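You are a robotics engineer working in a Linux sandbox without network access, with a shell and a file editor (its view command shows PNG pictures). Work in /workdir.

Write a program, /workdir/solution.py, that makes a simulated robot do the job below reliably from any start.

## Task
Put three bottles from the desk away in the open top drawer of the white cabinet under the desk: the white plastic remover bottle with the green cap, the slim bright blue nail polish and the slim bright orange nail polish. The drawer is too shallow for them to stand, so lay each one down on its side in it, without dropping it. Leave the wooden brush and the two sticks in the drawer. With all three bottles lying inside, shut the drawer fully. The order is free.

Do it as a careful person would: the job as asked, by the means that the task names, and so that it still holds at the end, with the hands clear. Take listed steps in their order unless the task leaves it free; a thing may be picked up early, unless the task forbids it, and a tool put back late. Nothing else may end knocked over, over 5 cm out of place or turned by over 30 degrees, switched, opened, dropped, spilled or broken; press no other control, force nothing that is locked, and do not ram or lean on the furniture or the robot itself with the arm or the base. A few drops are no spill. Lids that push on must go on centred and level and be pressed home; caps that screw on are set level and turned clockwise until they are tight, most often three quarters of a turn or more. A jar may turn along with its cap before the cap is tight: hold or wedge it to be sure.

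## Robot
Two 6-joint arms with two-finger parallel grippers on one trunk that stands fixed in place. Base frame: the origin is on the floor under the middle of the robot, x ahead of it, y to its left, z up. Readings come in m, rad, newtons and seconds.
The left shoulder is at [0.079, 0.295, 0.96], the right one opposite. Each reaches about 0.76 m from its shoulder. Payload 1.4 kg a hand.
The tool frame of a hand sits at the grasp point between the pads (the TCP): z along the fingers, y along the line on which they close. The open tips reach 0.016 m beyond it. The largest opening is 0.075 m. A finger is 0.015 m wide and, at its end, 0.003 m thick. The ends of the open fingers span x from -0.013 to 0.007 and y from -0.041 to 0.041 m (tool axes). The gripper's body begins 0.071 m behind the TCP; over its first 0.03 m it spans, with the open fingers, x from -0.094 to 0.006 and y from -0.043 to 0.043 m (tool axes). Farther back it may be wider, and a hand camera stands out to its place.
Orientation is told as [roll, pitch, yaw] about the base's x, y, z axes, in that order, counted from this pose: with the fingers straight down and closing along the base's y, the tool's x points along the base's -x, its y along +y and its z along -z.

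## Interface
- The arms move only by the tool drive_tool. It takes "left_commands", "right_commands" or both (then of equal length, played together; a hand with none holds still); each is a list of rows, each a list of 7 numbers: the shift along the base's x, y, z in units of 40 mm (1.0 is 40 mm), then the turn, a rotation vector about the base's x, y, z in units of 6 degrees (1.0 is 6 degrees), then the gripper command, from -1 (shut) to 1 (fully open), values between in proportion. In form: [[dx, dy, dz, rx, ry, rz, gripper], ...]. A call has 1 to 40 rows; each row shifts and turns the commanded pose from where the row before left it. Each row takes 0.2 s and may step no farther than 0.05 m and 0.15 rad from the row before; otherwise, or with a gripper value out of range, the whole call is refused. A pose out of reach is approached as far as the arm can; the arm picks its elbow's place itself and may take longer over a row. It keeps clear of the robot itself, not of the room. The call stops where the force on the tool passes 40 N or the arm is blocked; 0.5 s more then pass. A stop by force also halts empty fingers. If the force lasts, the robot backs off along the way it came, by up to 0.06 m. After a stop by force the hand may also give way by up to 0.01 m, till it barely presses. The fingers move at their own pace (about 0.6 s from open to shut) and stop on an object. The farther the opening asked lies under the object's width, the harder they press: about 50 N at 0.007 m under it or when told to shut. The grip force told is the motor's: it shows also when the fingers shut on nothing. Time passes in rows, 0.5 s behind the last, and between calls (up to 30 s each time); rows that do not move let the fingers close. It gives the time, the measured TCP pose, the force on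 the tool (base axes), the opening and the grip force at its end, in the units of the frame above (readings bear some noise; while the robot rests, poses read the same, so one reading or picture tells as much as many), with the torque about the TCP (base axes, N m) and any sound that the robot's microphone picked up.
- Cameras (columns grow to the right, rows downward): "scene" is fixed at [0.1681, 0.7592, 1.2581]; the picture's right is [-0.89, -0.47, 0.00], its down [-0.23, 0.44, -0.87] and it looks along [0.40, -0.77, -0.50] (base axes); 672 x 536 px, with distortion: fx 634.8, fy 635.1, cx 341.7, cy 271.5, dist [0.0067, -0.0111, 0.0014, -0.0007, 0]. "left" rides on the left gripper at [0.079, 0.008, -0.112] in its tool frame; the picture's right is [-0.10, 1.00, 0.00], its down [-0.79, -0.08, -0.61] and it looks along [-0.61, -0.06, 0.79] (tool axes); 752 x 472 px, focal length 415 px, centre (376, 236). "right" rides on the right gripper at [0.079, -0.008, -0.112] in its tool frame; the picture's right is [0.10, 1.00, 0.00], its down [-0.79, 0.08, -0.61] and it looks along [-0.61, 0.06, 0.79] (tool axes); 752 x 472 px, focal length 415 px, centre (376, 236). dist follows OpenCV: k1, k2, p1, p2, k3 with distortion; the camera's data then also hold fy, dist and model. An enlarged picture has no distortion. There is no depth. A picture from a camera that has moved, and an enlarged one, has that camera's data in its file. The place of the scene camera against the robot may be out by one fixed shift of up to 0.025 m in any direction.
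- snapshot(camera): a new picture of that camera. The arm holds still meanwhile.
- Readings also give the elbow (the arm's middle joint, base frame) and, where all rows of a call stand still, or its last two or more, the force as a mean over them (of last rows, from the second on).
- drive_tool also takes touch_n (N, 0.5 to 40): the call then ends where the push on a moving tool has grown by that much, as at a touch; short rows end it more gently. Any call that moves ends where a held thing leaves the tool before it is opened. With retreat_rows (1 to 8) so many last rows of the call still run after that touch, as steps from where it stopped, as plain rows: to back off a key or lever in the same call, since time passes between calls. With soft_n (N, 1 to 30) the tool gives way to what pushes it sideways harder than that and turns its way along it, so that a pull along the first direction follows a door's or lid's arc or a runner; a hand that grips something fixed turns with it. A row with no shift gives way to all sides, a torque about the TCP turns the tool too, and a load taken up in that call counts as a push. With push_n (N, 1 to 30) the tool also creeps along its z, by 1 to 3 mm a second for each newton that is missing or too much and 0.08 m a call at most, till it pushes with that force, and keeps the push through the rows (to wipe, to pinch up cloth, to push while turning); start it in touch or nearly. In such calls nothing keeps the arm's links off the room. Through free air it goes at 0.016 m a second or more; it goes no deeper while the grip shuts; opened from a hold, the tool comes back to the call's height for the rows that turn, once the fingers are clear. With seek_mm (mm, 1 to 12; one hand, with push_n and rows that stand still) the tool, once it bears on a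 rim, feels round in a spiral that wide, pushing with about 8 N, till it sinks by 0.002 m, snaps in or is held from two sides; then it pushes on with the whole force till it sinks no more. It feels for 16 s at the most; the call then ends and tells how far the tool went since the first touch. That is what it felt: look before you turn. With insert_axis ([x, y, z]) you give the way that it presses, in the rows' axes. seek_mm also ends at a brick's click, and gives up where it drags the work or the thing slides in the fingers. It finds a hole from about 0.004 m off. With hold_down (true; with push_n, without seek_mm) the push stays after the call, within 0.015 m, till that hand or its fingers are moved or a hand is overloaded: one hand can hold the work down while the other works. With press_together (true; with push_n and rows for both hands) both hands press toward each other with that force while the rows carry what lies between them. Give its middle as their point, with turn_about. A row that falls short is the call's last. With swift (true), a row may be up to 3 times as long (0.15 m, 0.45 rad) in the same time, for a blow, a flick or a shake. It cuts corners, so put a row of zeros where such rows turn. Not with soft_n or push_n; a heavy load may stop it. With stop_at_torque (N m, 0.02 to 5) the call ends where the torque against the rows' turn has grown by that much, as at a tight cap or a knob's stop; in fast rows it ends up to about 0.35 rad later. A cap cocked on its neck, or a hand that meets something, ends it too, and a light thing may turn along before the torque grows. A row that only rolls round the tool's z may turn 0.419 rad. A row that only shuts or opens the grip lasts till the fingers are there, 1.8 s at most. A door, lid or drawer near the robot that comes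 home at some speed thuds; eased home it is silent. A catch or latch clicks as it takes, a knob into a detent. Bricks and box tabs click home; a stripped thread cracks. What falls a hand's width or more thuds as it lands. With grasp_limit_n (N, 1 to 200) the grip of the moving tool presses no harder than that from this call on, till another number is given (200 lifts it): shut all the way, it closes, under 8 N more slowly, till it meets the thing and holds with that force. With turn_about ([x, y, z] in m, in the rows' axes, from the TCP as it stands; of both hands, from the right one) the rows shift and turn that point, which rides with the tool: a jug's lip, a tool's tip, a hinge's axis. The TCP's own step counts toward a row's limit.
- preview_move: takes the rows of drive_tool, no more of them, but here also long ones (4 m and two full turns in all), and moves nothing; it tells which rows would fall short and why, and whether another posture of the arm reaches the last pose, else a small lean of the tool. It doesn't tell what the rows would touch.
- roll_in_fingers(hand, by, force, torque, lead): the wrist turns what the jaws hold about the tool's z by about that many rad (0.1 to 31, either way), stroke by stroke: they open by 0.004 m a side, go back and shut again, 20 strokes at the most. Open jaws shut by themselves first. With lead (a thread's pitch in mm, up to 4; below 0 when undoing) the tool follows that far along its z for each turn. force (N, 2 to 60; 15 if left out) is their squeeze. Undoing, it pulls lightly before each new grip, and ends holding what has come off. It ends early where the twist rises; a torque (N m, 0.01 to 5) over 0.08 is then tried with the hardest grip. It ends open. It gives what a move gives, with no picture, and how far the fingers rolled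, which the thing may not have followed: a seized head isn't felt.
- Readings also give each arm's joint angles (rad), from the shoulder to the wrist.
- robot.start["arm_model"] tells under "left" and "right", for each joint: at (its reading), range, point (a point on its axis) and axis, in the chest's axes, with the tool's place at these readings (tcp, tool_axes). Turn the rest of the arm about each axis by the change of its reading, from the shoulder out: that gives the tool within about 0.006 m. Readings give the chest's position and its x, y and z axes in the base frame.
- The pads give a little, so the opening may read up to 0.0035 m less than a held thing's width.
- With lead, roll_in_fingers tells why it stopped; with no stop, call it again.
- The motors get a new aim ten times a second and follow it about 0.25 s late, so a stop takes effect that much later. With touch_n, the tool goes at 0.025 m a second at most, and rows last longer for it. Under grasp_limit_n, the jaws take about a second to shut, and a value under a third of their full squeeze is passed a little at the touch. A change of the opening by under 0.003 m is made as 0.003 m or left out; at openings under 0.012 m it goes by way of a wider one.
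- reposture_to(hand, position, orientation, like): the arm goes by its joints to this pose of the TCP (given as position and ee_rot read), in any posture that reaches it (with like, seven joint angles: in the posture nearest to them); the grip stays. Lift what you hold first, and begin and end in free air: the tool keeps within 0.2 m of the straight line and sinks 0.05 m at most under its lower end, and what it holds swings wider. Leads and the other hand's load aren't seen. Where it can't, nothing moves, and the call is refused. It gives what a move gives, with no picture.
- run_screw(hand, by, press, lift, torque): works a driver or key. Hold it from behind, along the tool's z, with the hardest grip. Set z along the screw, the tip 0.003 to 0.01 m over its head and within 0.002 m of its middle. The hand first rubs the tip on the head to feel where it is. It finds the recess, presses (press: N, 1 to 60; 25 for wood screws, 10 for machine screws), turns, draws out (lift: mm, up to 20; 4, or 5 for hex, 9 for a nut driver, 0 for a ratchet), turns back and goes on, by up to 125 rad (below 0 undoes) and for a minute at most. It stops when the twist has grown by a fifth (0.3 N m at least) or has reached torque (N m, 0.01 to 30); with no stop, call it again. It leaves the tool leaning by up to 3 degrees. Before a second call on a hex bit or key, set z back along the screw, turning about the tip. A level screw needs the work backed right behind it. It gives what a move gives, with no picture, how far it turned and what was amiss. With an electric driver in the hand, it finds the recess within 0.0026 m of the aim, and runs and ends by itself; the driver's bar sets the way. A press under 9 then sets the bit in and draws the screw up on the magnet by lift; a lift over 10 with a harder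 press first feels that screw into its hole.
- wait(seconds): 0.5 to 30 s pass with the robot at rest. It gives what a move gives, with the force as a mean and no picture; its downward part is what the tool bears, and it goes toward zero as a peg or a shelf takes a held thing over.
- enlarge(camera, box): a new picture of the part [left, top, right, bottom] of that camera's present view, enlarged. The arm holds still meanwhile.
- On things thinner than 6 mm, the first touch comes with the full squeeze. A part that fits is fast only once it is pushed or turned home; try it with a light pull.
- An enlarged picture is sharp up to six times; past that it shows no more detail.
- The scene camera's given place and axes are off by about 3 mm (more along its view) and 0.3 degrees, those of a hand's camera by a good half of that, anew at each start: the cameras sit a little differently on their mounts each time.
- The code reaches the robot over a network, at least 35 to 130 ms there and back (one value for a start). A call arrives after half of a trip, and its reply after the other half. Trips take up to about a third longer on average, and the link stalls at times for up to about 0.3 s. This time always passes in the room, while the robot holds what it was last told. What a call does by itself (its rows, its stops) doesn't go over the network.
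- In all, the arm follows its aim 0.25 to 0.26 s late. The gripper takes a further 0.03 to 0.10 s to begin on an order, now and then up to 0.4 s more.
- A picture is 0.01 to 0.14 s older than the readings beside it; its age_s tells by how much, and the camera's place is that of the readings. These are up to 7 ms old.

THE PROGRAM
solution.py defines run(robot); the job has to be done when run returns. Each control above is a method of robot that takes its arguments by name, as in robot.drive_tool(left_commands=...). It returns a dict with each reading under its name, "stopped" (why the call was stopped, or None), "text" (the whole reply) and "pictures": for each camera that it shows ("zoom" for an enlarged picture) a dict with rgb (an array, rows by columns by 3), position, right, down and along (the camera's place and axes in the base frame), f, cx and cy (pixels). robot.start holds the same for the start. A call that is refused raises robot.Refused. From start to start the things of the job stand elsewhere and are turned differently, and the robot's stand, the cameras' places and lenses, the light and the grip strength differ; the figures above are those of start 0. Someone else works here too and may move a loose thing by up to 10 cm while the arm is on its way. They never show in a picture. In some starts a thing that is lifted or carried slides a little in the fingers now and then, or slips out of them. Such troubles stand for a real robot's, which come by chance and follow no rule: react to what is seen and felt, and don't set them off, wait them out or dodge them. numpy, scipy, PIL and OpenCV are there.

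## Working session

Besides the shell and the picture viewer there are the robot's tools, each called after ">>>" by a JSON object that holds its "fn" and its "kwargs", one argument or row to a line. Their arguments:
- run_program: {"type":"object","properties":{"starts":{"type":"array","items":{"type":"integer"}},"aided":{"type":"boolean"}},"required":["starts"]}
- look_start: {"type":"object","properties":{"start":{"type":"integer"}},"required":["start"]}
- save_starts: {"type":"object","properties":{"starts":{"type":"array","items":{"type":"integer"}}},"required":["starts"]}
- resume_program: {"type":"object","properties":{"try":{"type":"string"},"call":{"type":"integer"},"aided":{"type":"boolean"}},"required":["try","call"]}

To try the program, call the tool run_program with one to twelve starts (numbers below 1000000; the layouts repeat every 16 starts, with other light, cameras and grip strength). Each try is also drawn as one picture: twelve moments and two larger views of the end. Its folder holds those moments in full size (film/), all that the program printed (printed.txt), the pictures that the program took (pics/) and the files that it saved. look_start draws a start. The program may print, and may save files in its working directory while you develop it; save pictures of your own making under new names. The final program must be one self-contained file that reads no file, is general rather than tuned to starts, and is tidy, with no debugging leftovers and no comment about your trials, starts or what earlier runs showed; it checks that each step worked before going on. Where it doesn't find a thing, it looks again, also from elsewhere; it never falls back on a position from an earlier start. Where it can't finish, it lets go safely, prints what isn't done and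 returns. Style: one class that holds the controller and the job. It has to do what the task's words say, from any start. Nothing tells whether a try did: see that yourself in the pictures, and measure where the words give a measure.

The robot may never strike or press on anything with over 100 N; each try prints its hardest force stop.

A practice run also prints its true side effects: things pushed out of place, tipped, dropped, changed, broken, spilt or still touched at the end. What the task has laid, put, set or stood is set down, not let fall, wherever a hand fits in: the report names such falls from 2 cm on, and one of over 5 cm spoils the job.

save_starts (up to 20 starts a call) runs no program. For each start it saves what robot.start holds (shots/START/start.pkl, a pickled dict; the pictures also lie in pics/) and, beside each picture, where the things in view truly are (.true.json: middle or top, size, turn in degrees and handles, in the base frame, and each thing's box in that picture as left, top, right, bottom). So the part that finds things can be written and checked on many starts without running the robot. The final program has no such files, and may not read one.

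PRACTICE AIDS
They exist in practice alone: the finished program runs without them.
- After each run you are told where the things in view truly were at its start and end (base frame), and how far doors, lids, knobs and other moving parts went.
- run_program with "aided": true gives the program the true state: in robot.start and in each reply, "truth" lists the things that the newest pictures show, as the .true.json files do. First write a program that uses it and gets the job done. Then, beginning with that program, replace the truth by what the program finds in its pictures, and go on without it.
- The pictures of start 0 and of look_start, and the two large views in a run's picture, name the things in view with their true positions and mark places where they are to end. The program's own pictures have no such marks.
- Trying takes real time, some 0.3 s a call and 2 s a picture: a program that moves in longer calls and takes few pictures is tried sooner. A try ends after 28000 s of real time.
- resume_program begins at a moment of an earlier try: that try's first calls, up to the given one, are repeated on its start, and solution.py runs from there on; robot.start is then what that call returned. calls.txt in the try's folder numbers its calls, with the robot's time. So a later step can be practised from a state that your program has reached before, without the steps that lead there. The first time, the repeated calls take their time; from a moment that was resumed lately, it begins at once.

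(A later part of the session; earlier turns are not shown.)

```bash
cd /workdir; wc -l src/*.py; cat tools/build.sh; cat src/a_head.py src/b_sight.py
```

```text
  236 src/a_head.py
  243 src/b_sight.py
  121 src/c_model.py
  283 src/d_look.py
  127 src/e_plan.py
  136 src/f_move.py
  298 src/g_job.py
 1444 total
#!/bin/bash
# build.sh [dev]: assemble solution.py from src
cd /workdir; cat src/[a-y]_*.py > job.py
if [ "$1" = dev ]; then cat job.py ${2:-tools/dev.py} > solution.py; else cp job.py solution.py; fi
"""Lay three bottles down in the open drawer under the desk and shut the drawer.

All planning is done in the frame of the furniture: the origin lies on the floor under the
middle of the cabinet's front, x runs the way the drawer shuts, y to the left, z up.
A wire model of the furniture is fitted to the pictures. That tells where the robot stands
and by how much each joint is off its reading. Bottles are found by colour and outline.
"""
from types import SimpleNamespace

import cv2
import numpy as np
from scipy.linalg import block_diag
from scipy.ndimage import maximum_filter
from scipy.spatial.transform import Rotation

# The arms. Joints: heading, shoulder, elbow, wrist pitch, wrist swing, wrist roll.
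SIDE = {"left": 1, "right": -1}
OTHER = {"left": "right", "right": "left"}
LINKS = (((0, 0, 0), 2), ((0.02, 0, 0), 1), ((0, 0, 0.264), 1),
         ((-0.06, 0, 0.245), 1), ((0, 0, 0.074), 0), ((0, 0, 0), 2))
WRIST_TO_TCP = np.array([0.044, 0, 0.1663])
JOINT_LOW = np.array([-1.9, -1.2, 0.36, -1.42, -1.42, -1.94])
JOINT_HIGH = np.array([1.9, 1.94, 2.92, 1.42, 1.42, 1.94])
JOINT_STICK = np.radians([0.19, 0.72, 0.36, 0.36, 0.25, 0.23])
TOOL_DOWN = np.diag([-1.0, 1.0, -1.0])
WIDE_OPEN = 0.075
FINGER_OUTLINE = ((0.007, -0.066), (0.006, 0.016), (-0.006, 0.016), (-0.0275, -0.008),
                  (-0.053, -0.031), (-0.075, -0.043), (-0.095, -0.048), (-0.095, -0.06))
FINGERTIP = np.array([0, 0, 0.016])

# The furniture.
DESK_TOP, DESK_UNDER, DESK_EDGE, DESK_END = 0.74, 0.714, -0.05, -0.32
APRON_FRONT, APRON_UNDER = -0.005, 0.642
BOARD_UNDER, BOARD_TOP = 0.581, 0.603
PANEL_UNDER, PANEL_TOP, PANEL_HALF, PANEL_THICK = 0.46, 0.576, 0.209, 0.018
FLOOR, RIM, INNER_HALF, OUTER_HALF, INNER_FRONT = 0.49, 0.55, 0.1655, 0.1785, 0.03
HANDLE_OUT, HANDLE_HEIGHT, HANDLE_HALF, HANDLE_RADIUS = 0.038, 0.516, 0.084, 0.006
PUSH_HEIGHT, STAND_OFF = 0.55, 0.03

# The bottles. Outlines are (height, radius); holds are heights that may be gripped; middle is
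# the height of the centre of mass, mark that of the coloured part.
POLISH = dict(body=((0.005, 0.0112), (0.008, 0.0123), (0.043, 0.0123), (0.047, 0.0105)),
              cap=((0.048, 0.0098), (0.077, 0.0087), (0.079, 0.007)),
              radius=0.0128, length=0.079, holds=(0.03,), depths=(0.003,), middle=0.028,
              mark=0.026, opening=0.062, force=18)
REMOVER = dict(body=((0.0, 0.021), (0.004, 0.024), (0.089, 0.024), (0.093, 0.0226),
                     (0.111, 0.0118), (0.116, 0.011)),
               cap=((0.118, 0.0137), (0.135, 0.0137), (0.136, 0.013)),
               radius=0.024, length=0.136, holds=(0.06, 0.07, 0.078, 0.085),
               depths=(-0.002, 0.006), middle=0.06, mark=0.127, opening=WIDE_OPEN, force=20)
BOTTLES = {"orange nail polish": dict(POLISH, colour="orange", paints=("orange", "black")),
           "blue nail polish": dict(POLISH, colour="blue", paints=("blue", "black")),
           "remover bottle": dict(REMOVER, colour="green", paints=("white", "green"))}

X, Y, Z = np.eye(3)


def unit(v):
    return v / (np.linalg.norm(v, axis=-1, keepdims=True) + 1e-12)


def turn(vector):
    """Rotation matrices for any number of rotation vectors."""
    vector = np.asarray(vector, float)
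    return Rotation.from_rotvec(vector.reshape(-1, 3)).as_matrix().reshape(vector.shape + (3,))


def about(axis, angle):
    return turn(np.asarray(angle)[..., None] * axis)


def rotated(axes, v):
    return (axes @ np.asarray(v, float)[..., None])[..., 0]


def transposed(axes):
    return np.swapaxes(axes, -1, -2)


def tool_axes(heading, pitch, roll=0.0):
    """Axes of a tool raised by pitch from straight down toward the heading."""
    return about(Z, heading) @ about(-Y, pitch) @ TOOL_DOWN @ about(Z, roll)


def axes_along(direction):
    """Any right-handed axes whose z is the given direction."""
    x = unit(np.cross(direction, np.eye(3)[np.argmin(np.abs(direction))]))
    return np.stack([x, np.cross(direction, x), direction], axis=1)


def chain(hand, q):
    """Place and axes of every joint, and last of the tool, in the robot's base frame."""
    place = np.broadcast_to([0.06, 0.3 * SIDE[hand], 0.96], q.shape[:-1] + (3,))
    axes, frames = np.eye(3), []
    for i, (offset, axis) in enumerate(LINKS):
        place = place + rotated(axes, offset)
        axes = axes @ about(np.eye(3)[axis], q[..., i])
        frames.append((place, axes))
    return frames + [(place + rotated(axes, WRIST_TO_TCP), axes)]


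def solve_joints(hand, place, axes):
    """Elbow-up joint angles for a tool pose; the arm is straight where it is out of reach."""
    wrist = place - rotated(axes, WRIST_TO_TCP) - [0.06, 0.3 * SIDE[hand], 0.96]
    heading = np.arctan2(wrist[..., 1], wrist[..., 0])
    m = about(Z, -heading) @ axes
    swing = -np.arcsin(np.clip(m[..., 1, 2], -1, 1))
    roll = np.arctan2(m[..., 1, 0], m[..., 1, 1])
    pitch = np.arctan2(m[..., 0, 2], m[..., 2, 2]) % (2 * np.pi)
    out = np.hypot(wrist[..., 0], wrist[..., 1]) - 0.02 - 0.074 * np.sin(pitch)
    up = wrist[..., 2] - 0.074 * np.cos(pitch)
    upper, fore, crook = 0.264, np.hypot(0.06, 0.245), np.arctan2(0.06, 0.245)
    cosine = (out ** 2 + up ** 2 - upper ** 2 - fore ** 2) / (2 * upper * fore)
    bend = np.arccos(np.clip(cosine, -1, 1))
    shoulder = np.arctan2(out, up) - np.arctan2(fore * np.sin(bend), upper + fore * np.cos(bend))
    elbow = np.where(cosine > 1, 0.0, bend + crook)
    return np.stack([heading, shoulder, elbow, pitch - shoulder - elbow, swing, roll], axis=-1)


def joint_room(q):
    return np.minimum(q - JOINT_LOW, JOINT_HIGH - q).min(axis=-1)


def spaced(corners, step):
    """Points along a polyline, at most step apart."""
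    corners = np.asarray(corners, float)
    runs = [np.linspace(a, b, int(np.linalg.norm(b - a) / step) + 1, endpoint=False)
            for a, b in zip(corners[:-1], corners[1:])]
    return np.vstack(runs + [corners[-1:]])


def level_grid(low, high, height, step):
    x, y = np.meshgrid(*(np.arange(a, b, step) for a, b in zip(low, high)))
    return np.c_[x.ravel(), y.ravel(), np.full(x.size, height)]


def hand_balls(hand, opening):
    """Balls (x, y, z, radius) in the tool frame that stand for the gripper and its camera."""
    x, z = spaced(FINGER_OUTLINE, 0.012).T
    thick = np.interp(z, [-0.05, -0.012, 0.016], [0.022, 0.008, 0.003])
    balls = [np.c_[x, side * (opening / 2 + out), z, 0 * x]
             for side in (1, -1) for out in (0 * thick, thick)]
    balls += [[(x, y, -0.078, 0.012) for x in (-0.087, -0.063, -0.039, -0.015)
               for y in (-0.032, 0, 0.032)],
              [(-0.044, 0, z, 0.031) for z in (-0.1, -0.125, -0.15, -0.175, -0.195)],
              [(-0.082, 0, -0.098, 0.018)],
              [(x, 0.004 * SIDE[hand], -0.121, 0.01) for x in np.arange(-0.005, 0.08, 0.013)],
              [(0.0863, 0.008 * SIDE[hand] + y, -0.1215, 0.015) for y in (-0.01, 0.01)]]
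    return np.vstack(balls)


def rings(outline, count):
    """Points round a body of revolution that stands on the origin."""
    angle = np.linspace(0, 2 * np.pi, count, endpoint=False)
    return np.vstack([np.c_[r * np.cos(angle), r * np.sin(angle), np.full(count, h)]
                      for h, r in outline])


def bottle_balls(bottle, foot, axis):
    """Balls that stand for a bottle with its foot and axis as given."""
    r, (neck, cap_radius) = bottle.radius, bottle.cap[0]
    inner = [(0, 0, h, r) for h in np.linspace(r, bottle.body[2][0], 6)]
    inner += [(0, 0, h, cap_radius) for h in np.linspace(neck, bottle.length - cap_radius, 3)]
    rims = rings([(0, r), (bottle.length, cap_radius)], 8)
    balls = np.vstack([inner, np.c_[rims, np.zeros(len(rims))]])
    return np.c_[foot + balls[:, :3] @ axes_along(axis).T, balls[:, 3]]


def block(low, high):
    low, high = np.array(low, float), np.array(high, float)
    return SimpleNamespace(centre=(low + high) / 2, half=np.abs(high - low) / 2, axes=np.eye(3),
                           round=False)


def rod(a, b, radius):
    a, b = np.array(a, float), np.array(b, float)
    return SimpleNamespace(centre=(a + b) / 2, axes=axes_along(unit(b - a)), round=True,
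                           half=np.array([radius, radius, np.linalg.norm(b - a) / 2]))


def bottle_solids(bottle):
    neck, cap_radius = bottle.cap[0]
    foot, neck, top = (bottle.foot + h * bottle.axis for h in (0, neck, bottle.length))
    return [rod(foot, neck, bottle.radius), rod(neck, top, cap_radius)]


def gap(balls, solids):
    """Least distance of each set of balls from the solids; below zero where they overlap."""
    least = np.full(balls.shape[:-2], 1.0)
    for solid in solids:
        p = np.abs((balls[..., :3] - solid.centre) @ solid.axes)
        x, y, z = p[..., 0], p[..., 1], p[..., 2] - solid.half[2]
        if solid.round:
            x = np.hypot(x, y) - solid.half[0]
            outside, deepest = np.maximum(x, 0) ** 2, np.maximum(x, z)
        else:
            x, y = x - solid.half[0], y - solid.half[1]
            outside = np.maximum(x, 0) ** 2 + np.maximum(y, 0) ** 2
            deepest = np.maximum(np.maximum(x, y), z)
        distance = np.sqrt(outside + np.maximum(z, 0) ** 2) + np.minimum(deepest, 0)
        least = np.minimum(least, (distance - balls[..., 3]).min(axis=-1))
    return least


def fixed_solids():
    """The desk and the cabinet."""
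    solids = [block((DESK_EDGE, DESK_END, DESK_UNDER), (0.65, 1.5, DESK_TOP)),
              block((APRON_FRONT, DESK_END + 0.03, APRON_UNDER), (0.02, 1.5, DESK_UNDER)),
              block((-0.02, DESK_END + 0.03, 0), (0.03, DESK_END + 0.08, DESK_UNDER)),
              block((0, -PANEL_HALF, BOARD_UNDER), (0.5, PANEL_HALF, BOARD_TOP)),
              block((0, -PANEL_HALF, 0), (0.5, PANEL_HALF, PANEL_UNDER - 0.003))]
    return solids + [block((PANEL_THICK, s * (PANEL_HALF - 0.018), 0), (0.5, s * PANEL_HALF, 0.6))
                     for s in (1, -1)]


def outer_solids():
    """The space beside the desk and deep over it, where other things stand."""
    return [block((-1, -1, 0), (1, DESK_END - 0.27, 1.2)), block((0.28, -1, 0), (1, 1.5, 1.3))]


def drawer_solids(out, floor=FLOOR, face=0.0):
    """The drawer, drawn out by that much; its floor and its face may be set back."""
    front, back, under = PANEL_THICK - out, 0.5 - out, floor - 0.01
    bar = np.array([-out - HANDLE_OUT, 0, HANDLE_HEIGHT])
    return [block((face - out, -PANEL_HALF, PANEL_UNDER), (front, PANEL_HALF, PANEL_TOP)),
            block((front, -OUTER_HALF, under), (INNER_FRONT - out, OUTER_HALF, RIM)),
            block((front, -OUTER_HALF, under), (back, -INNER_HALF, RIM)),
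            block((front, INNER_HALF, under), (back, OUTER_HALF, RIM)),
            block((front, -OUTER_HALF, under), (back, OUTER_HALF, floor)),
            rod(bar - HANDLE_HALF * Y, bar + HANDLE_HALF * Y, HANDLE_RADIUS)]


def shortfall(value, wanted):
    """A cost that grows as a margin falls under what is wanted."""
    return np.maximum(0, 1 - value / wanted) ** 2



def make_view(picture):
    """A picture without distortion, with its log colours and their gradients."""
    rgb, f = picture["rgb"], picture["f"]
    centre = np.array([picture["cx"], picture["cy"]]) - 0.5
    if picture.get("dist") is not None:
        lens, plain = (np.array([[f, 0, centre[0]], [0, fy, centre[1]], [0, 0, 1]])
                       for fy in (picture["fy"], f))
        rgb = cv2.undistort(rgb, lens, np.array(picture["dist"], float), None, plain)
    red, green, blue = cv2.split(np.log(cv2.GaussianBlur(rgb.astype(np.float32), (0, 0), 1) + 20))
    colours = np.dstack([(red + green + blue) / 3, red - blue, green - (red + blue) / 2])
    axes = np.stack([picture[name] for name in ("right", "down", "along")], axis=1)
    return SimpleNamespace(
        f=f, centre=centre, colours=colours, free=np.ones(rgb.shape[:2], bool),
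        gx=cv2.Sobel(colours, -1, 1, 0) / 8, gy=cv2.Sobel(colours, -1, 0, 1) / 8,
        place=np.array(picture["position"], float), axes=Rotation.from_matrix(axes).as_matrix())


def project(view, camera, points):
    place, axes = camera
    local = (points - place[..., None, :]) @ axes
    return view.centre + view.f * local[..., :2] / np.maximum(local[..., 2:], 1e-3)


def project_edges(view, camera, points, tangents):
    """Pixels of edge points, and the edges' normals in the picture."""
    pixels = project(view, camera, points)
    along = unit(project(view, camera, points + 1e-3 * tangents) - pixels)
    return pixels, along[..., ::-1] * [-1, 1]


def cells(view, pixels):
    """Row and column of each pixel, and whether the picture shows the room there."""
    height, width = view.free.shape
    column = np.clip(pixels[..., 0] + 0.5, 0, width - 1).astype(int)
    row = np.clip(pixels[..., 1] + 0.5, 0, height - 1).astype(int)
    inside = (column > 3) & (column < width - 4) & (row > 3) & (row < height - 4)
    return row, column, inside & view.free[row, column]


def hidden(eye, points, solids):
    """Whether a solid, taken as a box, lies between the eye and each point."""
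    covered = np.zeros(points.shape[:-1], bool)
    for solid in solids:
        start, ray = (eye - solid.centre) @ solid.axes, (points - eye) @ solid.axes + 1e-9
        a, b = ((side * (solid.half - 7e-4) - start) / ray for side in (1, -1))
        enter, leave = np.minimum(a, b).max(axis=-1), np.maximum(a, b).min(axis=-1)
        covered |= (enter < leave) & (enter < 1) & (leave > 0)
    return covered


def mask_gripper(view, mount, opening):
    """Mark the part of a hand's picture that its own gripper fills."""
    x, z = np.array(FINGER_OUTLINE).T
    thick = np.interp(z, [-0.05, -0.012, 0.016], [0.024, 0.011, 0.003])
    parts = [np.vstack([np.c_[x, side * (opening / 2 + out), z] for out in (0 * thick, thick)])
             for side in (1, -1)]
    parts.append(np.array([(x, y, z) for x, z in ((0.008, -0.064), (-0.09, -0.035), (-0.09, -0.09))
                           for y in (-0.06, 0.06)]))
    covered = np.zeros(view.free.shape, np.uint8)
    for part in parts:
        cv2.fillConvexPoly(covered, cv2.convexHull(project(view, mount, part).astype(np.int32)), 1)
    view.free = cv2.dilate(covered, np.ones((13, 13), np.uint8)) == 0


def edge_maps(view, blur):
    """For twelve directions, how much each place stands out as an edge with that normal."""
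    maps = []
    for angle in np.arange(12) * np.pi / 12:
        c, s = np.float32(np.cos(angle)), np.float32(np.sin(angle))
        across = np.linalg.norm(c * view.gx + s * view.gy, axis=2)
        along = np.linalg.norm(c * view.gy - s * view.gx, axis=2)
        strength = np.maximum(across - 2 * along - 0.003, 0)
        strength = strength / (strength + 0.015) * view.free
        maps.append(cv2.GaussianBlur(strength, (0, 0), blur)
                    - cv2.GaussianBlur(strength, (0, 0), 4 * blur))
    return np.array(maps)


def edge_scores(view, maps, pixels, normals):
    direction = np.round(np.arctan2(normals[..., 1], normals[..., 0]) * 12 / np.pi).astype(int)
    row, column, shown = cells(view, pixels)
    return maps[direction % 12, row, column] * shown


def nearest_edges(view, pixels, normals, reach):
    """The edge of the picture next to each pixel along its normal, and how clear that is."""
    steps = np.arange(-reach - 1, reach + 1.01, 0.5)
    along = np.arange(-3, 3.1, 1.5)[:, None] * (normals[:, ::-1] * [-1, 1])[:, None, None]
    grid = pixels[:, None, None] + steps[:, None, None] * normals[:, None, None] + along
    flat = grid.reshape(len(grid), -1, 2).astype(np.float32)
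    slope = sum(cv2.remap(part, flat, None, cv2.INTER_LINEAR, borderMode=cv2.BORDER_REPLICATE)
                * normals[:, i, None, None] for i, part in enumerate((view.gx, view.gy)))
    slope = np.linalg.norm(slope.reshape(grid.shape[:3] + (3,)).mean(axis=2), axis=-1)
    before, middle, after = slope[:, :-2], slope[:, 1:-1], slope[:, 2:]
    peak = (middle >= before) & (middle > after)
    merit = peak * middle / (middle + 0.02) * np.exp(-0.5 * (steps[1:-1] / (0.6 * reach)) ** 2)
    best = np.arange(len(pixels)), merit.argmax(axis=1)
    a, b, c = before[best], middle[best], after[best]
    offset = steps[1:-1][best[1]] + np.clip((a - c) / np.minimum(a - 2 * b + c, -1e-9), -1, 1) / 4
    return pixels + offset[:, None] * normals, np.clip((b - 0.004) / (b + 0.01), 0, 1) * peak[best]


def fit_edges(view, model, guess, reaches):
    """Fit a wire model to a picture, or give None if too little of it shows.

    The unknowns have a standard normal prior. model(unknowns) gives the camera, the edge
    points, their tangents, and the solids that may hide them.
    """
    nudges = np.vstack([0 * guess, 1e-3 * np.eye(len(guess))])
    for reach in reaches:
        camera, points, tangents, solids = model(guess)
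        pixels, normals = project_edges(view, camera, points, tangents)
        seen = cells(view, pixels)[2] & ~hidden(camera[0], points, solids)
        if seen.sum() < 12:
            return None
        found, clearness = nearest_edges(view, pixels[seen], normals[seen], reach)
        pixels = project(view, *model(guess + nudges)[:2])[:, seen]
        misses = ((pixels - found) * normals[seen]).sum(axis=-1)
        miss, slopes = misses[0], (misses[1:] - misses[0]) / 1e-3
        for _ in range(4):
            weighted = slopes * clearness / (1 + (4 * miss / reach) ** 2) / 4
            certainty = weighted @ slopes.T + np.eye(len(guess))
            step = np.linalg.solve(certainty, weighted @ miss + guess)
            guess, miss = guess - step, miss - step @ slopes
    hits = (clearness * np.exp(-miss ** 2 / 2)).sum()
    return SimpleNamespace(unknowns=guess, spread=np.linalg.inv(certainty), hits=hits,
                           share=hits / seen.sum(), merit=hits - guess @ guess / 2)


def furniture_wires():
    """Points on the furniture's edges with the drawer shut, their tangents, and which move."""
    def across(x, z, right, left):
        return (x, right, z), (x, left, z)

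    moving = [across(x, z, -half, half) for x, z, half in (
        (0, PANEL_TOP, PANEL_HALF), (PANEL_THICK, PANEL_TOP, PANEL_HALF),
        (0, PANEL_UNDER, PANEL_HALF), (INNER_FRONT, RIM, INNER_HALF),
        (INNER_FRONT, FLOOR, INNER_HALF))]
    fixed = [across(DESK_EDGE, DESK_TOP, DESK_END, 0.7), across(DESK_EDGE, DESK_UNDER, DESK_END, 0.7),
             across(APRON_FRONT, APRON_UNDER, -0.2, 0.6),
             across(0, BOARD_UNDER, -PANEL_HALF, PANEL_HALF),
             across(0, BOARD_TOP, -PANEL_HALF, PANEL_HALF),
             ((DESK_EDGE, DESK_END, DESK_TOP), (0.35, DESK_END, DESK_TOP))]
    for side in (1, -1):
        panel, inner, outer = side * PANEL_HALF, side * INNER_HALF, side * OUTER_HALF
        moving += [((0, panel, PANEL_TOP), (PANEL_THICK, panel, PANEL_TOP)),
                   ((0, panel, PANEL_UNDER), (0, panel, PANEL_TOP)),
                   ((PANEL_THICK, panel, PANEL_UNDER), (PANEL_THICK, panel, PANEL_TOP)),
                   ((INNER_FRONT, inner, RIM), (0.32, inner, RIM)),
                   ((PANEL_THICK, outer, RIM), (0.32, outer, RIM)),
                   ((INNER_FRONT, inner, FLOOR), (0.26, inner, FLOOR))]
        fixed.append(((0, panel, BOARD_UNDER), (0, panel, BOARD_TOP)))
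    rows = []
    for i, (a, b) in enumerate(np.array(moving + fixed, float)):
        count = max(4, int(np.linalg.norm(b - a) / 0.01))
        rows += [np.r_[a + (b - a) * (k + 0.5) / count, unit(b - a), i < len(moving)]
                 for k in range(count)]
    rows = np.array(rows)
    return rows[:, :3], rows[:, 3:6], rows[:, 6:] * X


def room_heading(view):
    """The heading, up to quarter turns, along which most level edges of the picture run."""
    slope = np.stack([view.gx[..., 0], view.gy[..., 0]], axis=-1)
    xx, xy, yy = (cv2.GaussianBlur(slope[..., i] * slope[..., j], (0, 0), 3)
                  for i, j in ((0, 0), (0, 1), (1, 1)))
    clearness = np.hypot(xx - yy, 2 * xy) / (xx + yy + 1e-4)
    row, column = np.nonzero(clearness > 0.7)
    angle = np.arctan2(2 * xy, xx - yy)[row, column] / 2
    rays = np.c_[(np.c_[column, row] - view.centre) / view.f, np.ones(len(row))] @ view.axes.T
    planes = np.cross(rays, np.c_[-np.sin(angle), np.cos(angle), 0 * angle] @ view.axes.T)
    headings = np.arctan2(planes[:, 1], planes[:, 0])[unit(rays)[:, 2] < -0.4]
    tried = np.radians(np.arange(0, 90, 0.5))
    return max(tried, key=lambda h: np.exp(50 * (np.cos(4 * (headings - h)) - 1)).sum())


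def paint_maps(view, white):
    """For each paint, how well every place of the picture matches it, from 0 to 1."""
    light, warm, green = cv2.split(view.colours - white.astype(np.float32))

    def ramp(value, low, high):
        return np.clip((value - low) / (high - low), 0, 1)

    return {"orange": ramp(warm, 0.7, 1.0),
            "blue": ramp(warm, -0.3, -0.6) * ramp(green, 0.18, 0.08),
            "green": ramp(green, 0.08, 0.18) * ramp(warm, -0.1, -0.25),
            "black": ramp(light, -0.9, -1.3) * ramp(np.abs(warm), 0.6, 0.35),
            "white": ramp(light, -1.4, -1.0) * ramp(np.abs(warm - 0.1), 0.4, 0.25),
            "wood": ramp(warm, 0.12, 0.3) * ramp(warm, 1.15, 0.95)}


def surface(foot, axis, eye, height, radius, angle):
    """Points on bottles and the outward ways there; angles count from the side facing the eye."""
    front = eye - foot
    front = unit(front - axis * (front * axis).sum(axis=-1, keepdims=True))
    outward = (np.cos(angle)[..., None] * front[..., None, :]
               + np.sin(angle)[..., None] * np.cross(axis, front)[..., None, :])
    middle = foot[..., None, :] + height[:, None] * axis[..., None, :]
    return middle + radius[:, None] * outward, outward


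def bottle_wires(bottle, foot, axis, eye):
    """Points on the outlines of bottles as the eye sees them, and their tangents."""
    profile = np.vstack([spaced(part, 0.004) for part in (bottle.body, bottle.cap)])
    slope = unit(np.vstack([np.gradient(spaced(part, 0.004), axis=0)
                            for part in (bottle.body, bottle.cap)]))
    ahead = ((eye - foot) * axis).sum(axis=-1, keepdims=True)
    aside = np.linalg.norm(np.cross(eye - foot, axis), axis=-1, keepdims=True)
    grazing = np.arccos(np.minimum(profile[:, 1] / aside, 1))
    points, tangents = [], []
    for side in (1, -1):
        line, outward = surface(foot, axis, eye, *profile.T, side * grazing)
        points.append(line)
        tangents.append(slope[:, :1] * axis[..., None, :] + slope[:, 1:] * outward)
    arc = np.linspace(-1, 1, 7)
    for (height, radius), far in ((bottle.body[0], ahead < 0), (bottle.cap[0], 0 * ahead),
                                  (bottle.cap[-1], ahead > bottle.length)):
        line, outward = surface(foot, axis, eye, height + 0 * arc, radius + 0 * arc, arc + np.pi * far)
        points.append(line)
        tangents.append(np.cross(axis[..., None, :], outward))
    return np.concatenate(points, axis=-2), np.concatenate(tangents, axis=-2)


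def likeness(view, camera, bottle, foot, axis, solids):
    """How well the paints suit a bottle at each pose, from -1 to 1, and how much of it shows."""
    probes = []
    for paint, part in zip(bottle.paints, (bottle.body, bottle.cap)):
        heights, radii = np.array(part).T
        height = heights[0] + np.linspace(0.12, 0.88, 16) * np.ptp(heights)
        radius, angle = np.interp(height, heights, radii), 0.7 * np.sin(2.4 * np.arange(16))
        probes.append((paint, 0.45 if paint == bottle.colour else 0.25, height, radius, angle))
        if paint == bottle.colour:
            probes.append((paint, -0.3, height, radius + 0.006, np.tile([-1.57, 1.57], 8)))
    total = in_sight = 0
    for paint, weight, *probe in probes:
        points = surface(foot, axis, camera[0], *probe)[0]
        row, column, shown = cells(view, project(view, camera, points))
        shown &= ~hidden(camera[0], points, solids)
        total = total + weight * ((2 * view.paints[paint][row, column] - 1) * shown).mean(axis=-1)
        in_sight = in_sight + abs(weight) * shown.mean(axis=-1)
    return total, in_sight
```

```bash
cd /workdir; cat src/c_model.py src/d_look.py
```

```text
class Setback(Exception):
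    """A step did not work; the message tells why."""


class BottleJob:
    def __init__(self, robot):
        self.robot = robot
        self.reading = robot.start
        self.random = np.random.default_rng(0)
        self.state, self.spread = np.zeros(28), None
        self.wires = furniture_wires()
        self.mounts = {hand: self.mount(hand) for hand in SIDE}
        self.whites = {}
        self.aim = {hand: self.joints(hand) for hand in SIDE}
        self.strain = {hand: np.zeros(6) for hand in SIDE}
        self.opening = {hand: WIDE_OPEN for hand in SIDE}
        self.hand = self.grip = None
        self.contents = []
        self.planning = False
        self.bottles = [SimpleNamespace(name=name, foot=None, axis=None, **kind)
                        for name, kind in BOTTLES.items()]

    # Where the arms truly are. The state holds the furniture's place and heading in the base
    # frame, how far the drawer is out, for each arm six joint offsets and a tool shift, and
    # the shift and turn of the scene camera.

    @property
    def out(self):
        return self.state[3]

    @staticmethod
    def arm_part(hand):
        return slice(4, 13) if hand == "left" else slice(13, 22)

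    def read_pose(self, hand):
        axes = Rotation.from_euler("xyz", self.reading[hand + "_ee_rot"]).as_matrix() @ TOOL_DOWN
        return np.array(self.reading[hand + "_position"], float), axes

    def joints(self, hand):
        q = solve_joints(hand, *self.read_pose(hand))
        if q[2] < JOINT_LOW[2] + 0.2:
            q[1:4] = np.array(self.reading[hand + "_joint angles"])[[1, 3, 4]]
        return q

    def from_base(self, place, axes, state=None):
        state = self.state if state is None else state
        back = about(Z, -state[..., 2])
        return rotated(back, place - state[..., :3] * [1, 1, 0]), back @ axes

    def frames(self, hand, q, state=None):
        state = self.state if state is None else state
        error = state[..., self.arm_part(hand)]
        *links, (place, axes) = chain(hand, q + error[..., :6])
        links.append((place + rotated(axes, error[..., 6:]), axes))
        return [self.from_base(*link, state) for link in links]

    def tool(self, hand, q=None):
        return self.frames(hand, self.joints(hand) if q is None else q)[-1]

    def joints_for(self, hand, place, axes):
        """What the joints have to read for the tool to be truly at this pose."""
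        error, forth = self.state[self.arm_part(hand)], about(Z, self.state[2])
        place = rotated(forth, place - rotated(axes, error[6:])) + [*self.state[:2], 0]
        q = solve_joints(hand, place, forth @ axes)
        q[..., 2] = np.where(q[..., 2] > 0, q[..., 2], -1)
        return q - error[:6]

    def heading_to(self, hand, place):
        way = place - self.frames(hand, np.zeros(6))[0][0]
        return np.arctan2(way[..., 1], way[..., 0])

    def parked(self, hand):
        """Joint angles for a hand that waits: drawn in, and turned outward where there is room."""
        q = np.array([(SIDE[hand] * out, -0.3, 2, 1.35, 0, 0) for out in (0.35, 0.15, 0, -0.15)])
        clear = gap(self.arm_balls(hand, q, WIDE_OPEN), fixed_solids() + outer_solids())
        return q[np.minimum(clear, 0.04).argmax()]

    # What is in the way.

    def arm_balls(self, hand, q, opening, load=None):
        frames = self.frames(hand, q)
        on_tool = hand_balls(hand, opening)
        parts = ((frames[6], on_tool if load is None else np.vstack([on_tool, load])),
                 (frames[3], [(0, 0, 0, 0.043), (-0.064, 0, 0.074, 0.04), (-0.05, 0, 0.04, 0.03)]),
                 (frames[2], [(-0.06, 0, z, 0.036) for z in (0.05, 0.09, 0.13, 0.17, 0.21)]))
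        balls = []
        for (place, axes), local in parts:
            local = np.asarray(local, float)
            points = place[..., None, :] + local[:, :3] @ transposed(axes)
            radii = np.broadcast_to(local[:, 3:], points.shape[:-1] + (1,))
            balls.append(np.concatenate([points, radii], axis=-1))
        return np.concatenate(balls, axis=-2)

    def robot_solids(self, hand):
        """The trunk and the other arm."""
        solids = [block((-0.1, -0.4, 0.77), (0.162, 0.4, 0.865)), rod((0.04, 0, 0), (0.04, 0, 0.8), 0.085)]
        for solid in solids:
            solid.centre, solid.axes = self.from_base(solid.centre, solid.axes)
        other = OTHER[hand]
        frames = self.frames(other, self.parked(other) if self.planning else self.joints(other))
        (shoulder, _), (elbow, _), (wrist, _), (place, axes) = frames[1:4] + frames[6:]
        gripper = block((-0.14, -0.06, -0.28), (0.1, 0.06, 0.016))
        gripper.centre, gripper.axes = place + axes @ gripper.centre, axes
        return solids + [rod(shoulder, elbow, 0.06), rod(elbow, wrist, 0.07), gripper]

    def room_solids(self, hand, without=None, floor=FLOOR):
        """All that a hand must not touch."""
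        solids = fixed_solids() + outer_solids() + drawer_solids(self.out, floor)
        solids += self.robot_solids(hand) + self.contents
        for bottle in self.bottles:
            if bottle is not without and bottle.foot is not None:
                solids += bottle_solids(bottle)
        return solids

    def line(self, hand, place, axes, shift, count=5):
        """Joint angles along a straight shift from each pose; the steps are the last axis but one."""
        share = np.linspace(0, 1, count)[:, None]
        places = place[..., None, :] + share * np.asarray(shift)[..., None, :]
        return self.joints_for(hand, places, axes[..., None, :, :])


    # Finding the furniture.

    def mount(self, hand):
        """Place and axes of a hand's camera in its tool frame."""
        view, (place, axes) = make_view(self.robot.start["pictures"][hand]), self.read_pose(hand)
        return (view.place - place) @ axes, axes.T @ view.axes

    def view_of(self, camera, picture):
        view = make_view(picture)
        view.camera, view.slack = camera, np.zeros(6)
        if camera in SIDE:
            place, axes = self.mounts[camera]
            axes = view.axes @ axes.T
            view.joints = solve_joints(camera, view.place - axes @ place, axes)
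            mask_gripper(view, self.mounts[camera], self.reading[camera + "_opening"])
        return view

    def camera_of(self, view, state=None, slack=None):
        """Where the camera truly was; slack is a shift and turn of this picture alone."""
        state = self.state if state is None else state
        slack = view.slack if slack is None else slack
        if view.camera in SIDE:
            place, axes = self.frames(view.camera, view.joints, state)[-1]
            offset, lens = self.mounts[view.camera]
            place, axes = place + rotated(axes, offset), axes @ lens
        else:
            place, axes = self.from_base(view.place + state[..., 22:25],
                                         turn(state[..., 25:28]) @ view.axes, state)
        return place + slack[..., :3], turn(slack[..., 3:]) @ axes

    def furniture_model(self, view, state, spread):
        """The wire model for fit_edges, and the matrix that turns its unknowns into changes."""
        slack = np.repeat([0.001, 0.002] if view.camera in SIDE else [0.0003, 0.0003], 3)
        scale = block_diag(np.linalg.cholesky(spread), np.diag(slack))
        points, tangents, moving = self.wires

        def model(unknowns):
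            change = unknowns @ scale.T
            moved = state + change[..., :-6]
            solids = fixed_solids() + drawer_solids(moved[..., 3].mean())
            return (self.camera_of(view, moved, change[..., -6:]),
                    points - moved[..., 3, None, None] * moving, tangents, solids)

        return model, scale

    def rough_places(self, view):
        """Search a scene picture for the desk and the open drawer; the likeliest come first."""
        maps, (points, tangents, moving) = edge_maps(view, 3), self.wires
        step, heading, peaks = 0.01, room_heading(view), []
        xs, ys = np.arange(0.1, 0.85, step), np.arange(-0.6, 0.6, step)
        for yaw in heading - np.pi / 2 * np.flatnonzero(np.abs(heading - [0, np.pi / 2]) < 1.1):
            back = about(Z, -yaw)
            for sink in np.arange(-2, 3) * step:
                eye = back @ (view.place + sink * Z)
                fixed, drawer = (np.array([edge_scores(view, maps, *project_edges(
                    view, (eye - np.c_[x + 0 * ys, ys, 0 * ys], back @ view.axes),
                    points[part][::3], tangents[part][::3])).sum(axis=1) for x in xs])
                    for part in (moving[:, 0] == 0, moving[:, 0] == 1))
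                for steps_out in range(20, 42):
                    total = fixed[steps_out:] + drawer[:-steps_out]
                    for i, j in zip(*np.nonzero(total == maximum_filter(total, 11))):
                        x, y, _ = back.T @ [xs[i + steps_out], ys[j], 0]
                        peaks.append((total[i, j], x, y, yaw, steps_out * step))
        places = []
        for peak in np.array(sorted(peaks, reverse=True)[:500]):
            if all(np.abs(peak[1:] - place).max() > 0.045 for place in places):
                places.append(peak[1:])
        return places[:6]

    def register(self, view):
        """Improve the state by the furniture's edges in a picture; gives the fit's merit, or 0."""
        spread = self.spread.copy()
        if view.camera in SIDE:
            part = self.arm_part(view.camera)
            spread[part, part] += np.diag(np.r_[[0.001] * 3, [0.003] * 3, [0.0008] * 3] ** 2)
        model, scale = self.furniture_model(view, self.state, spread)
        maps, still = edge_maps(view, 3), np.zeros((1, len(scale)))
        camera, points, tangents, solids = model(still[0])
        shown = np.flatnonzero(~hidden(camera[0], points, solids))[::2]
        guesses = np.vstack([still, 1.2 * self.random.normal(size=(2500, len(scale)))])
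        for width in (0.4, 0.2, 0.1, 0):
            camera, points = model(guesses)[:2]
            edges = project_edges(view, camera, points[:, shown], tangents[shown])
            best = guesses[np.argsort(-edge_scores(view, maps, *edges).sum(axis=1))[:16]]
            noise = self.random.normal(size=(50, *best.shape))
            guesses = np.vstack([best, (best + width * noise).reshape(-1, len(scale))])
        fits = [fit_edges(view, model, guess, (8, 5, 3, 2, 2)) for guess in (still[0], *best[::4])]
        fit = max(filter(None, fits), key=lambda fit: fit.merit, default=None)
        least_share = 0.55 if view.camera in SIDE else 0.3
        if not fit or fit.hits < 40 or fit.share < least_share or fit.hits - fit.merit > 20:
            return 0
        change = scale @ fit.unknowns
        self.state, view.slack = self.state + change[:-6], change[-6:]
        self.spread = (scale @ fit.spread @ scale.T)[:-6, :-6]
        return fit.merit

    def find_furniture(self, views):
        """Set the state from a picture of each camera; tells whether all of them fitted."""
        arm = np.r_[np.radians([0.8, 2, 2, 3, 2.5, 4]), [0.004] * 3]
        spread = np.diag(np.r_[0.02, 0.02, 0.015, 0.025, arm, arm, [0.013] * 3, [0.005] * 3] ** 2)
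        for place in self.rough_places(views["scene"]):
            tries = []
            for order in (("left", "right", "scene"), ("right", "left", "scene"),
                          ("scene", "left", "right")):
                self.state, self.spread = np.r_[place, np.zeros(24)], spread
                merits = [self.register(views[camera]) for camera in order]
                tries.append((all(merits) * sum(merits), self.state, self.spread))
            merit, self.state, self.spread = max(tries, key=lambda entry: entry[0])
            if merit:
                return True
        return False

    # Finding the things.

    def paint(self, view):
        """Add the paint maps to a view. The drawer's floor serves as white."""
        if view.camera not in self.whites:
            camera = self.camera_of(view)
            points = level_grid((INNER_FRONT - self.out, -0.15), (-0.12, 0.15), FLOOR + 0.001, 0.01)
            row, column, shown = cells(view, project(view, camera, points))
            shown &= ~hidden(camera[0], points, fixed_solids() + drawer_solids(self.out))
            colours = view.colours[row[shown], column[shown]]
            colours = colours[colours[:, 0] > np.median(view.colours[..., 0]) - 0.3]
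            self.whites[view.camera] = np.median(
                colours if len(colours) > 20 else view.colours[view.free], axis=0)
        view.paints = paint_maps(view, self.whites[view.camera])
        view.edges = edge_maps(view, 1.5)

    def screens(self):
        """The parts of the furniture that may hide a thing, with a margin at the desk's edge."""
        edge = block((DESK_EDGE - 0.002, DESK_END, DESK_UNDER), (DESK_EDGE, 1.5, DESK_TOP + 0.005))
        return [edge] + [fixed_solids()[i] for i in (0, 1, 3)] + drawer_solids(self.out)[:4]

    def bottle_guesses(self, view, bottle):
        """For each stance on the desk and in the drawer, the poses that the colour allows."""
        camera = self.camera_of(view)
        level = about(Z, np.radians(np.arange(0, 360, 15))) @ X
        for low, high, support in (((DESK_EDGE, DESK_END), (0.33, 0.55), DESK_TOP),
                                   ((INNER_FRONT - self.out, -INNER_HALF), (0.1, INNER_HALF), FLOOR)):
            for height, ways in ((bottle.mark, Z[None]), (bottle.radius, level)):
                marks = level_grid(low, high, support + height, 0.004)
                row, column, shown = cells(view, project(view, camera, marks))
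                marks = marks[shown & (view.paints[bottle.colour][row, column] > 0.5)]
                marks = marks[~hidden(camera[0], marks, self.screens())]
                marks = self.random.permutation(marks)[:12000 // len(ways)]
                if len(marks):
                    yield ((marks[:, None] - bottle.mark * ways).reshape(-1, 3),
                           np.tile(ways, (len(marks), 1)))

    def fit_bottle(self, view, bottle, feet, axes, scale=None):
        """The pose near one of these, within about scale, that suits the picture best."""
        camera, screens = self.camera_of(view), self.screens()
        if scale is None:
            sway = [0.01] * 3 if axes[0, 2] > 0.7 else [0.15, 0.15, 0.06]
            scale = np.diag([0.006, 0.006, 0.003] + sway)

        def rate(feet, axes):
            points, tangents = bottle_wires(bottle, feet, axes, camera[0])
            edges = edge_scores(view, view.edges, *project_edges(view, camera, points, tangents))
            return (likeness(view, camera, bottle, feet, axes, screens)[0]
                    + 4 * (edges * ~hidden(camera[0], points, screens)).mean(axis=-1))

        def posed(unknowns, i):
            change = unknowns @ scale.T
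            axis = unit(axes[i] + change[..., 3:])
            return feet[i] + change[..., :3] + bottle.mark * (axes[i] - axis), axis

        def model(unknowns):
            return camera, *bottle_wires(bottle, *posed(unknowns, origin[0]), camera[0]), screens

        origin = np.argsort(-likeness(view, camera, bottle, feet, axes, screens)[0])[:1500]
        origin = np.resize(origin[np.argsort(-rate(feet[origin], axes[origin]))], 12)
        unknowns = np.zeros((12, scale.shape[1]))
        for width in (0.8, 0.4, 0.2):
            noise = self.random.normal(size=(30, *unknowns.shape)) * width
            unknowns = np.vstack([unknowns, *(unknowns + noise)])
            origin = np.tile(origin, 31)
            keep = np.argsort(0.01 * (unknowns ** 2).sum(axis=1) - rate(*posed(unknowns, origin)))[:12]
            unknowns, origin = unknowns[keep], origin[keep]
        fit = fit_edges(view, model, unknowns[0], (3, 2, 2))
        if fit:
            fit.foot, fit.axis = posed(fit.unknowns, origin[0])
            fit.rating = rate(fit.foot, fit.axis)
            fit.likeness, fit.in_sight = likeness(view, camera, bottle, fit.foot, fit.axis, screens)
        return fit

    def find_bottle(self, view, bottle):
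        """The pose of a bottle that shows clearly, wherever it is, or None."""
        was_standing = bottle.foot is None or bottle.axis[2] > 0.7

        def worth(fit):
            return fit.rating + 0.2 * ((fit.axis[2] > 0.7) == was_standing)

        fits = [self.fit_bottle(view, bottle, *poses) for poses in self.bottle_guesses(view, bottle)]
        fit = max(filter(None, fits), key=worth, default=None)
        return fit if fit and fit.likeness > 0.4 and worth(fit) > 1.6 else None

    def in_sight(self, view, bottle):
        """Whether the picture should show enough of the bottle where it was last seen."""
        return bottle.foot is not None and likeness(
            view, self.camera_of(view), bottle, bottle.foot, bottle.axis, self.screens())[1] > 0.2

    def confirm_bottle(self, view, bottle):
        """The pose of a bottle that shows poorly, if none around suits better than its old one."""
        if not self.in_sight(view, bottle):
            return None
        fit = self.fit_bottle(view, bottle, bottle.foot[None], bottle.axis[None])
        if not fit or fit.likeness < 0.55 * fit.in_sight or fit.share < 0.37 or fit.hits < 12:
            return None
        around = level_grid(bottle.foot[:2] - 0.1, bottle.foot[:2] + 0.1, bottle.foot[2], 0.004)
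        for other in self.bottles:
            if other.foot is not None:
                around = around[np.linalg.norm(around - other.foot, axis=1) > 0.02]
        rival = self.fit_bottle(view, bottle, around, np.tile(bottle.axis, (len(around), 1)))
        if rival and rival.rating > fit.rating + 0.1:
            fit = rival
        return fit if np.linalg.norm(fit.foot - bottle.foot) < 0.018 else None

    def update_bottles(self, view):
        """Take over the bottles' poses from a picture; gives the bottles that it shows."""
        found = []
        for bottle in self.bottles:
            if self.grip and bottle is self.grip.bottle:
                continue
            fit = self.find_bottle(view, bottle) or self.confirm_bottle(view, bottle)
            if fit:
                bottle.foot, bottle.axis = fit.foot, fit.axis
                found.append(bottle)
        return found

    def update_grip(self, view):
        """See how the held bottle lies between the fingers by now."""
        grasp = self.grip
        place, axes = self.tool(grasp.hand, view.joints)
        scale = block_diag(axes * [0.007, 0.0015, 0.005],
                           np.cross(axes.T, axes @ grasp.axis).T * [0.02, 0.12, 0.02])
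        fit = self.fit_bottle(view, grasp.bottle, (place + axes @ grasp.foot)[None],
                              (axes @ grasp.axis)[None], scale)
        if fit and fit.likeness > 0.3 and fit.share > 0.3:
            grasp.foot, grasp.axis = (fit.foot - place) @ axes, fit.axis @ axes

    def update_contents(self, view):
        """Put boxes round the wooden things in the drawer; keep those that are out of sight."""
        camera, step = self.camera_of(view), 0.002
        low = np.array([INNER_FRONT - self.out, -INNER_HALF]) + 0.003
        high = np.array([0, INNER_HALF - 0.003])
        shape = [len(np.arange(a, b, step)) for a, b in zip(low[::-1], high[::-1])]
        screens = self.screens()
        for bottle in self.bottles:
            if bottle.foot is not None:
                screens.append(rod(bottle.foot, bottle.foot + bottle.length * bottle.axis,
                                   bottle.radius + 0.003))

        def shown(points):
            row, column, free = cells(view, project(view, camera, points))
            return row, column, free & ~hidden(camera[0], points, screens)

        def wood(height):
            points = level_grid(low, high, FLOOR + height, step)
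            row, column, free = shown(points)
            return (free & (view.paints["wood"][row, column] > 0.4)).reshape(shape).astype(np.uint8)

        bulky = cv2.morphologyEx(wood(0.027), cv2.MORPH_OPEN, np.ones((7, 7), np.uint8))
        shadow = cv2.morphologyEx(wood(0.002), cv2.MORPH_OPEN, np.ones((7, 7), np.uint8))
        slim = wood(0.002) * (1 - cv2.dilate(shadow, np.ones((9, 9), np.uint8)))
        corners = np.array([(0, 0, 1), (1, 1, 1), (1, -1, 1), (-1, 1, 1), (-1, -1, 1)])
        self.contents = [box for box in self.contents
                         if not shown(box.centre + (corners * box.half) @ box.axes.T)[2].all()]
        for mask, height in ((bulky, 0.036), (slim, 0.012)):
            for outline in cv2.findContours(mask, cv2.RETR_EXTERNAL, cv2.CHAIN_APPROX_NONE)[0]:
                middle, size, angle = cv2.minAreaRect(outline)
                if max(size) * step > 0.025:
                    box = block((0, 0, 0), (*(np.add(size, 1) * step), height))
                    box.centre = np.r_[low + np.multiply(middle, step), FLOOR + height / 2]
                    box.axes = about(Z, np.radians(angle))
                    self.contents.append(box)

    def look(self, camera):
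        view = self.view_of(camera, self.robot.snapshot(camera=camera)["pictures"][camera])
        view.merit = self.register(view)
        self.paint(view)
        return view
```

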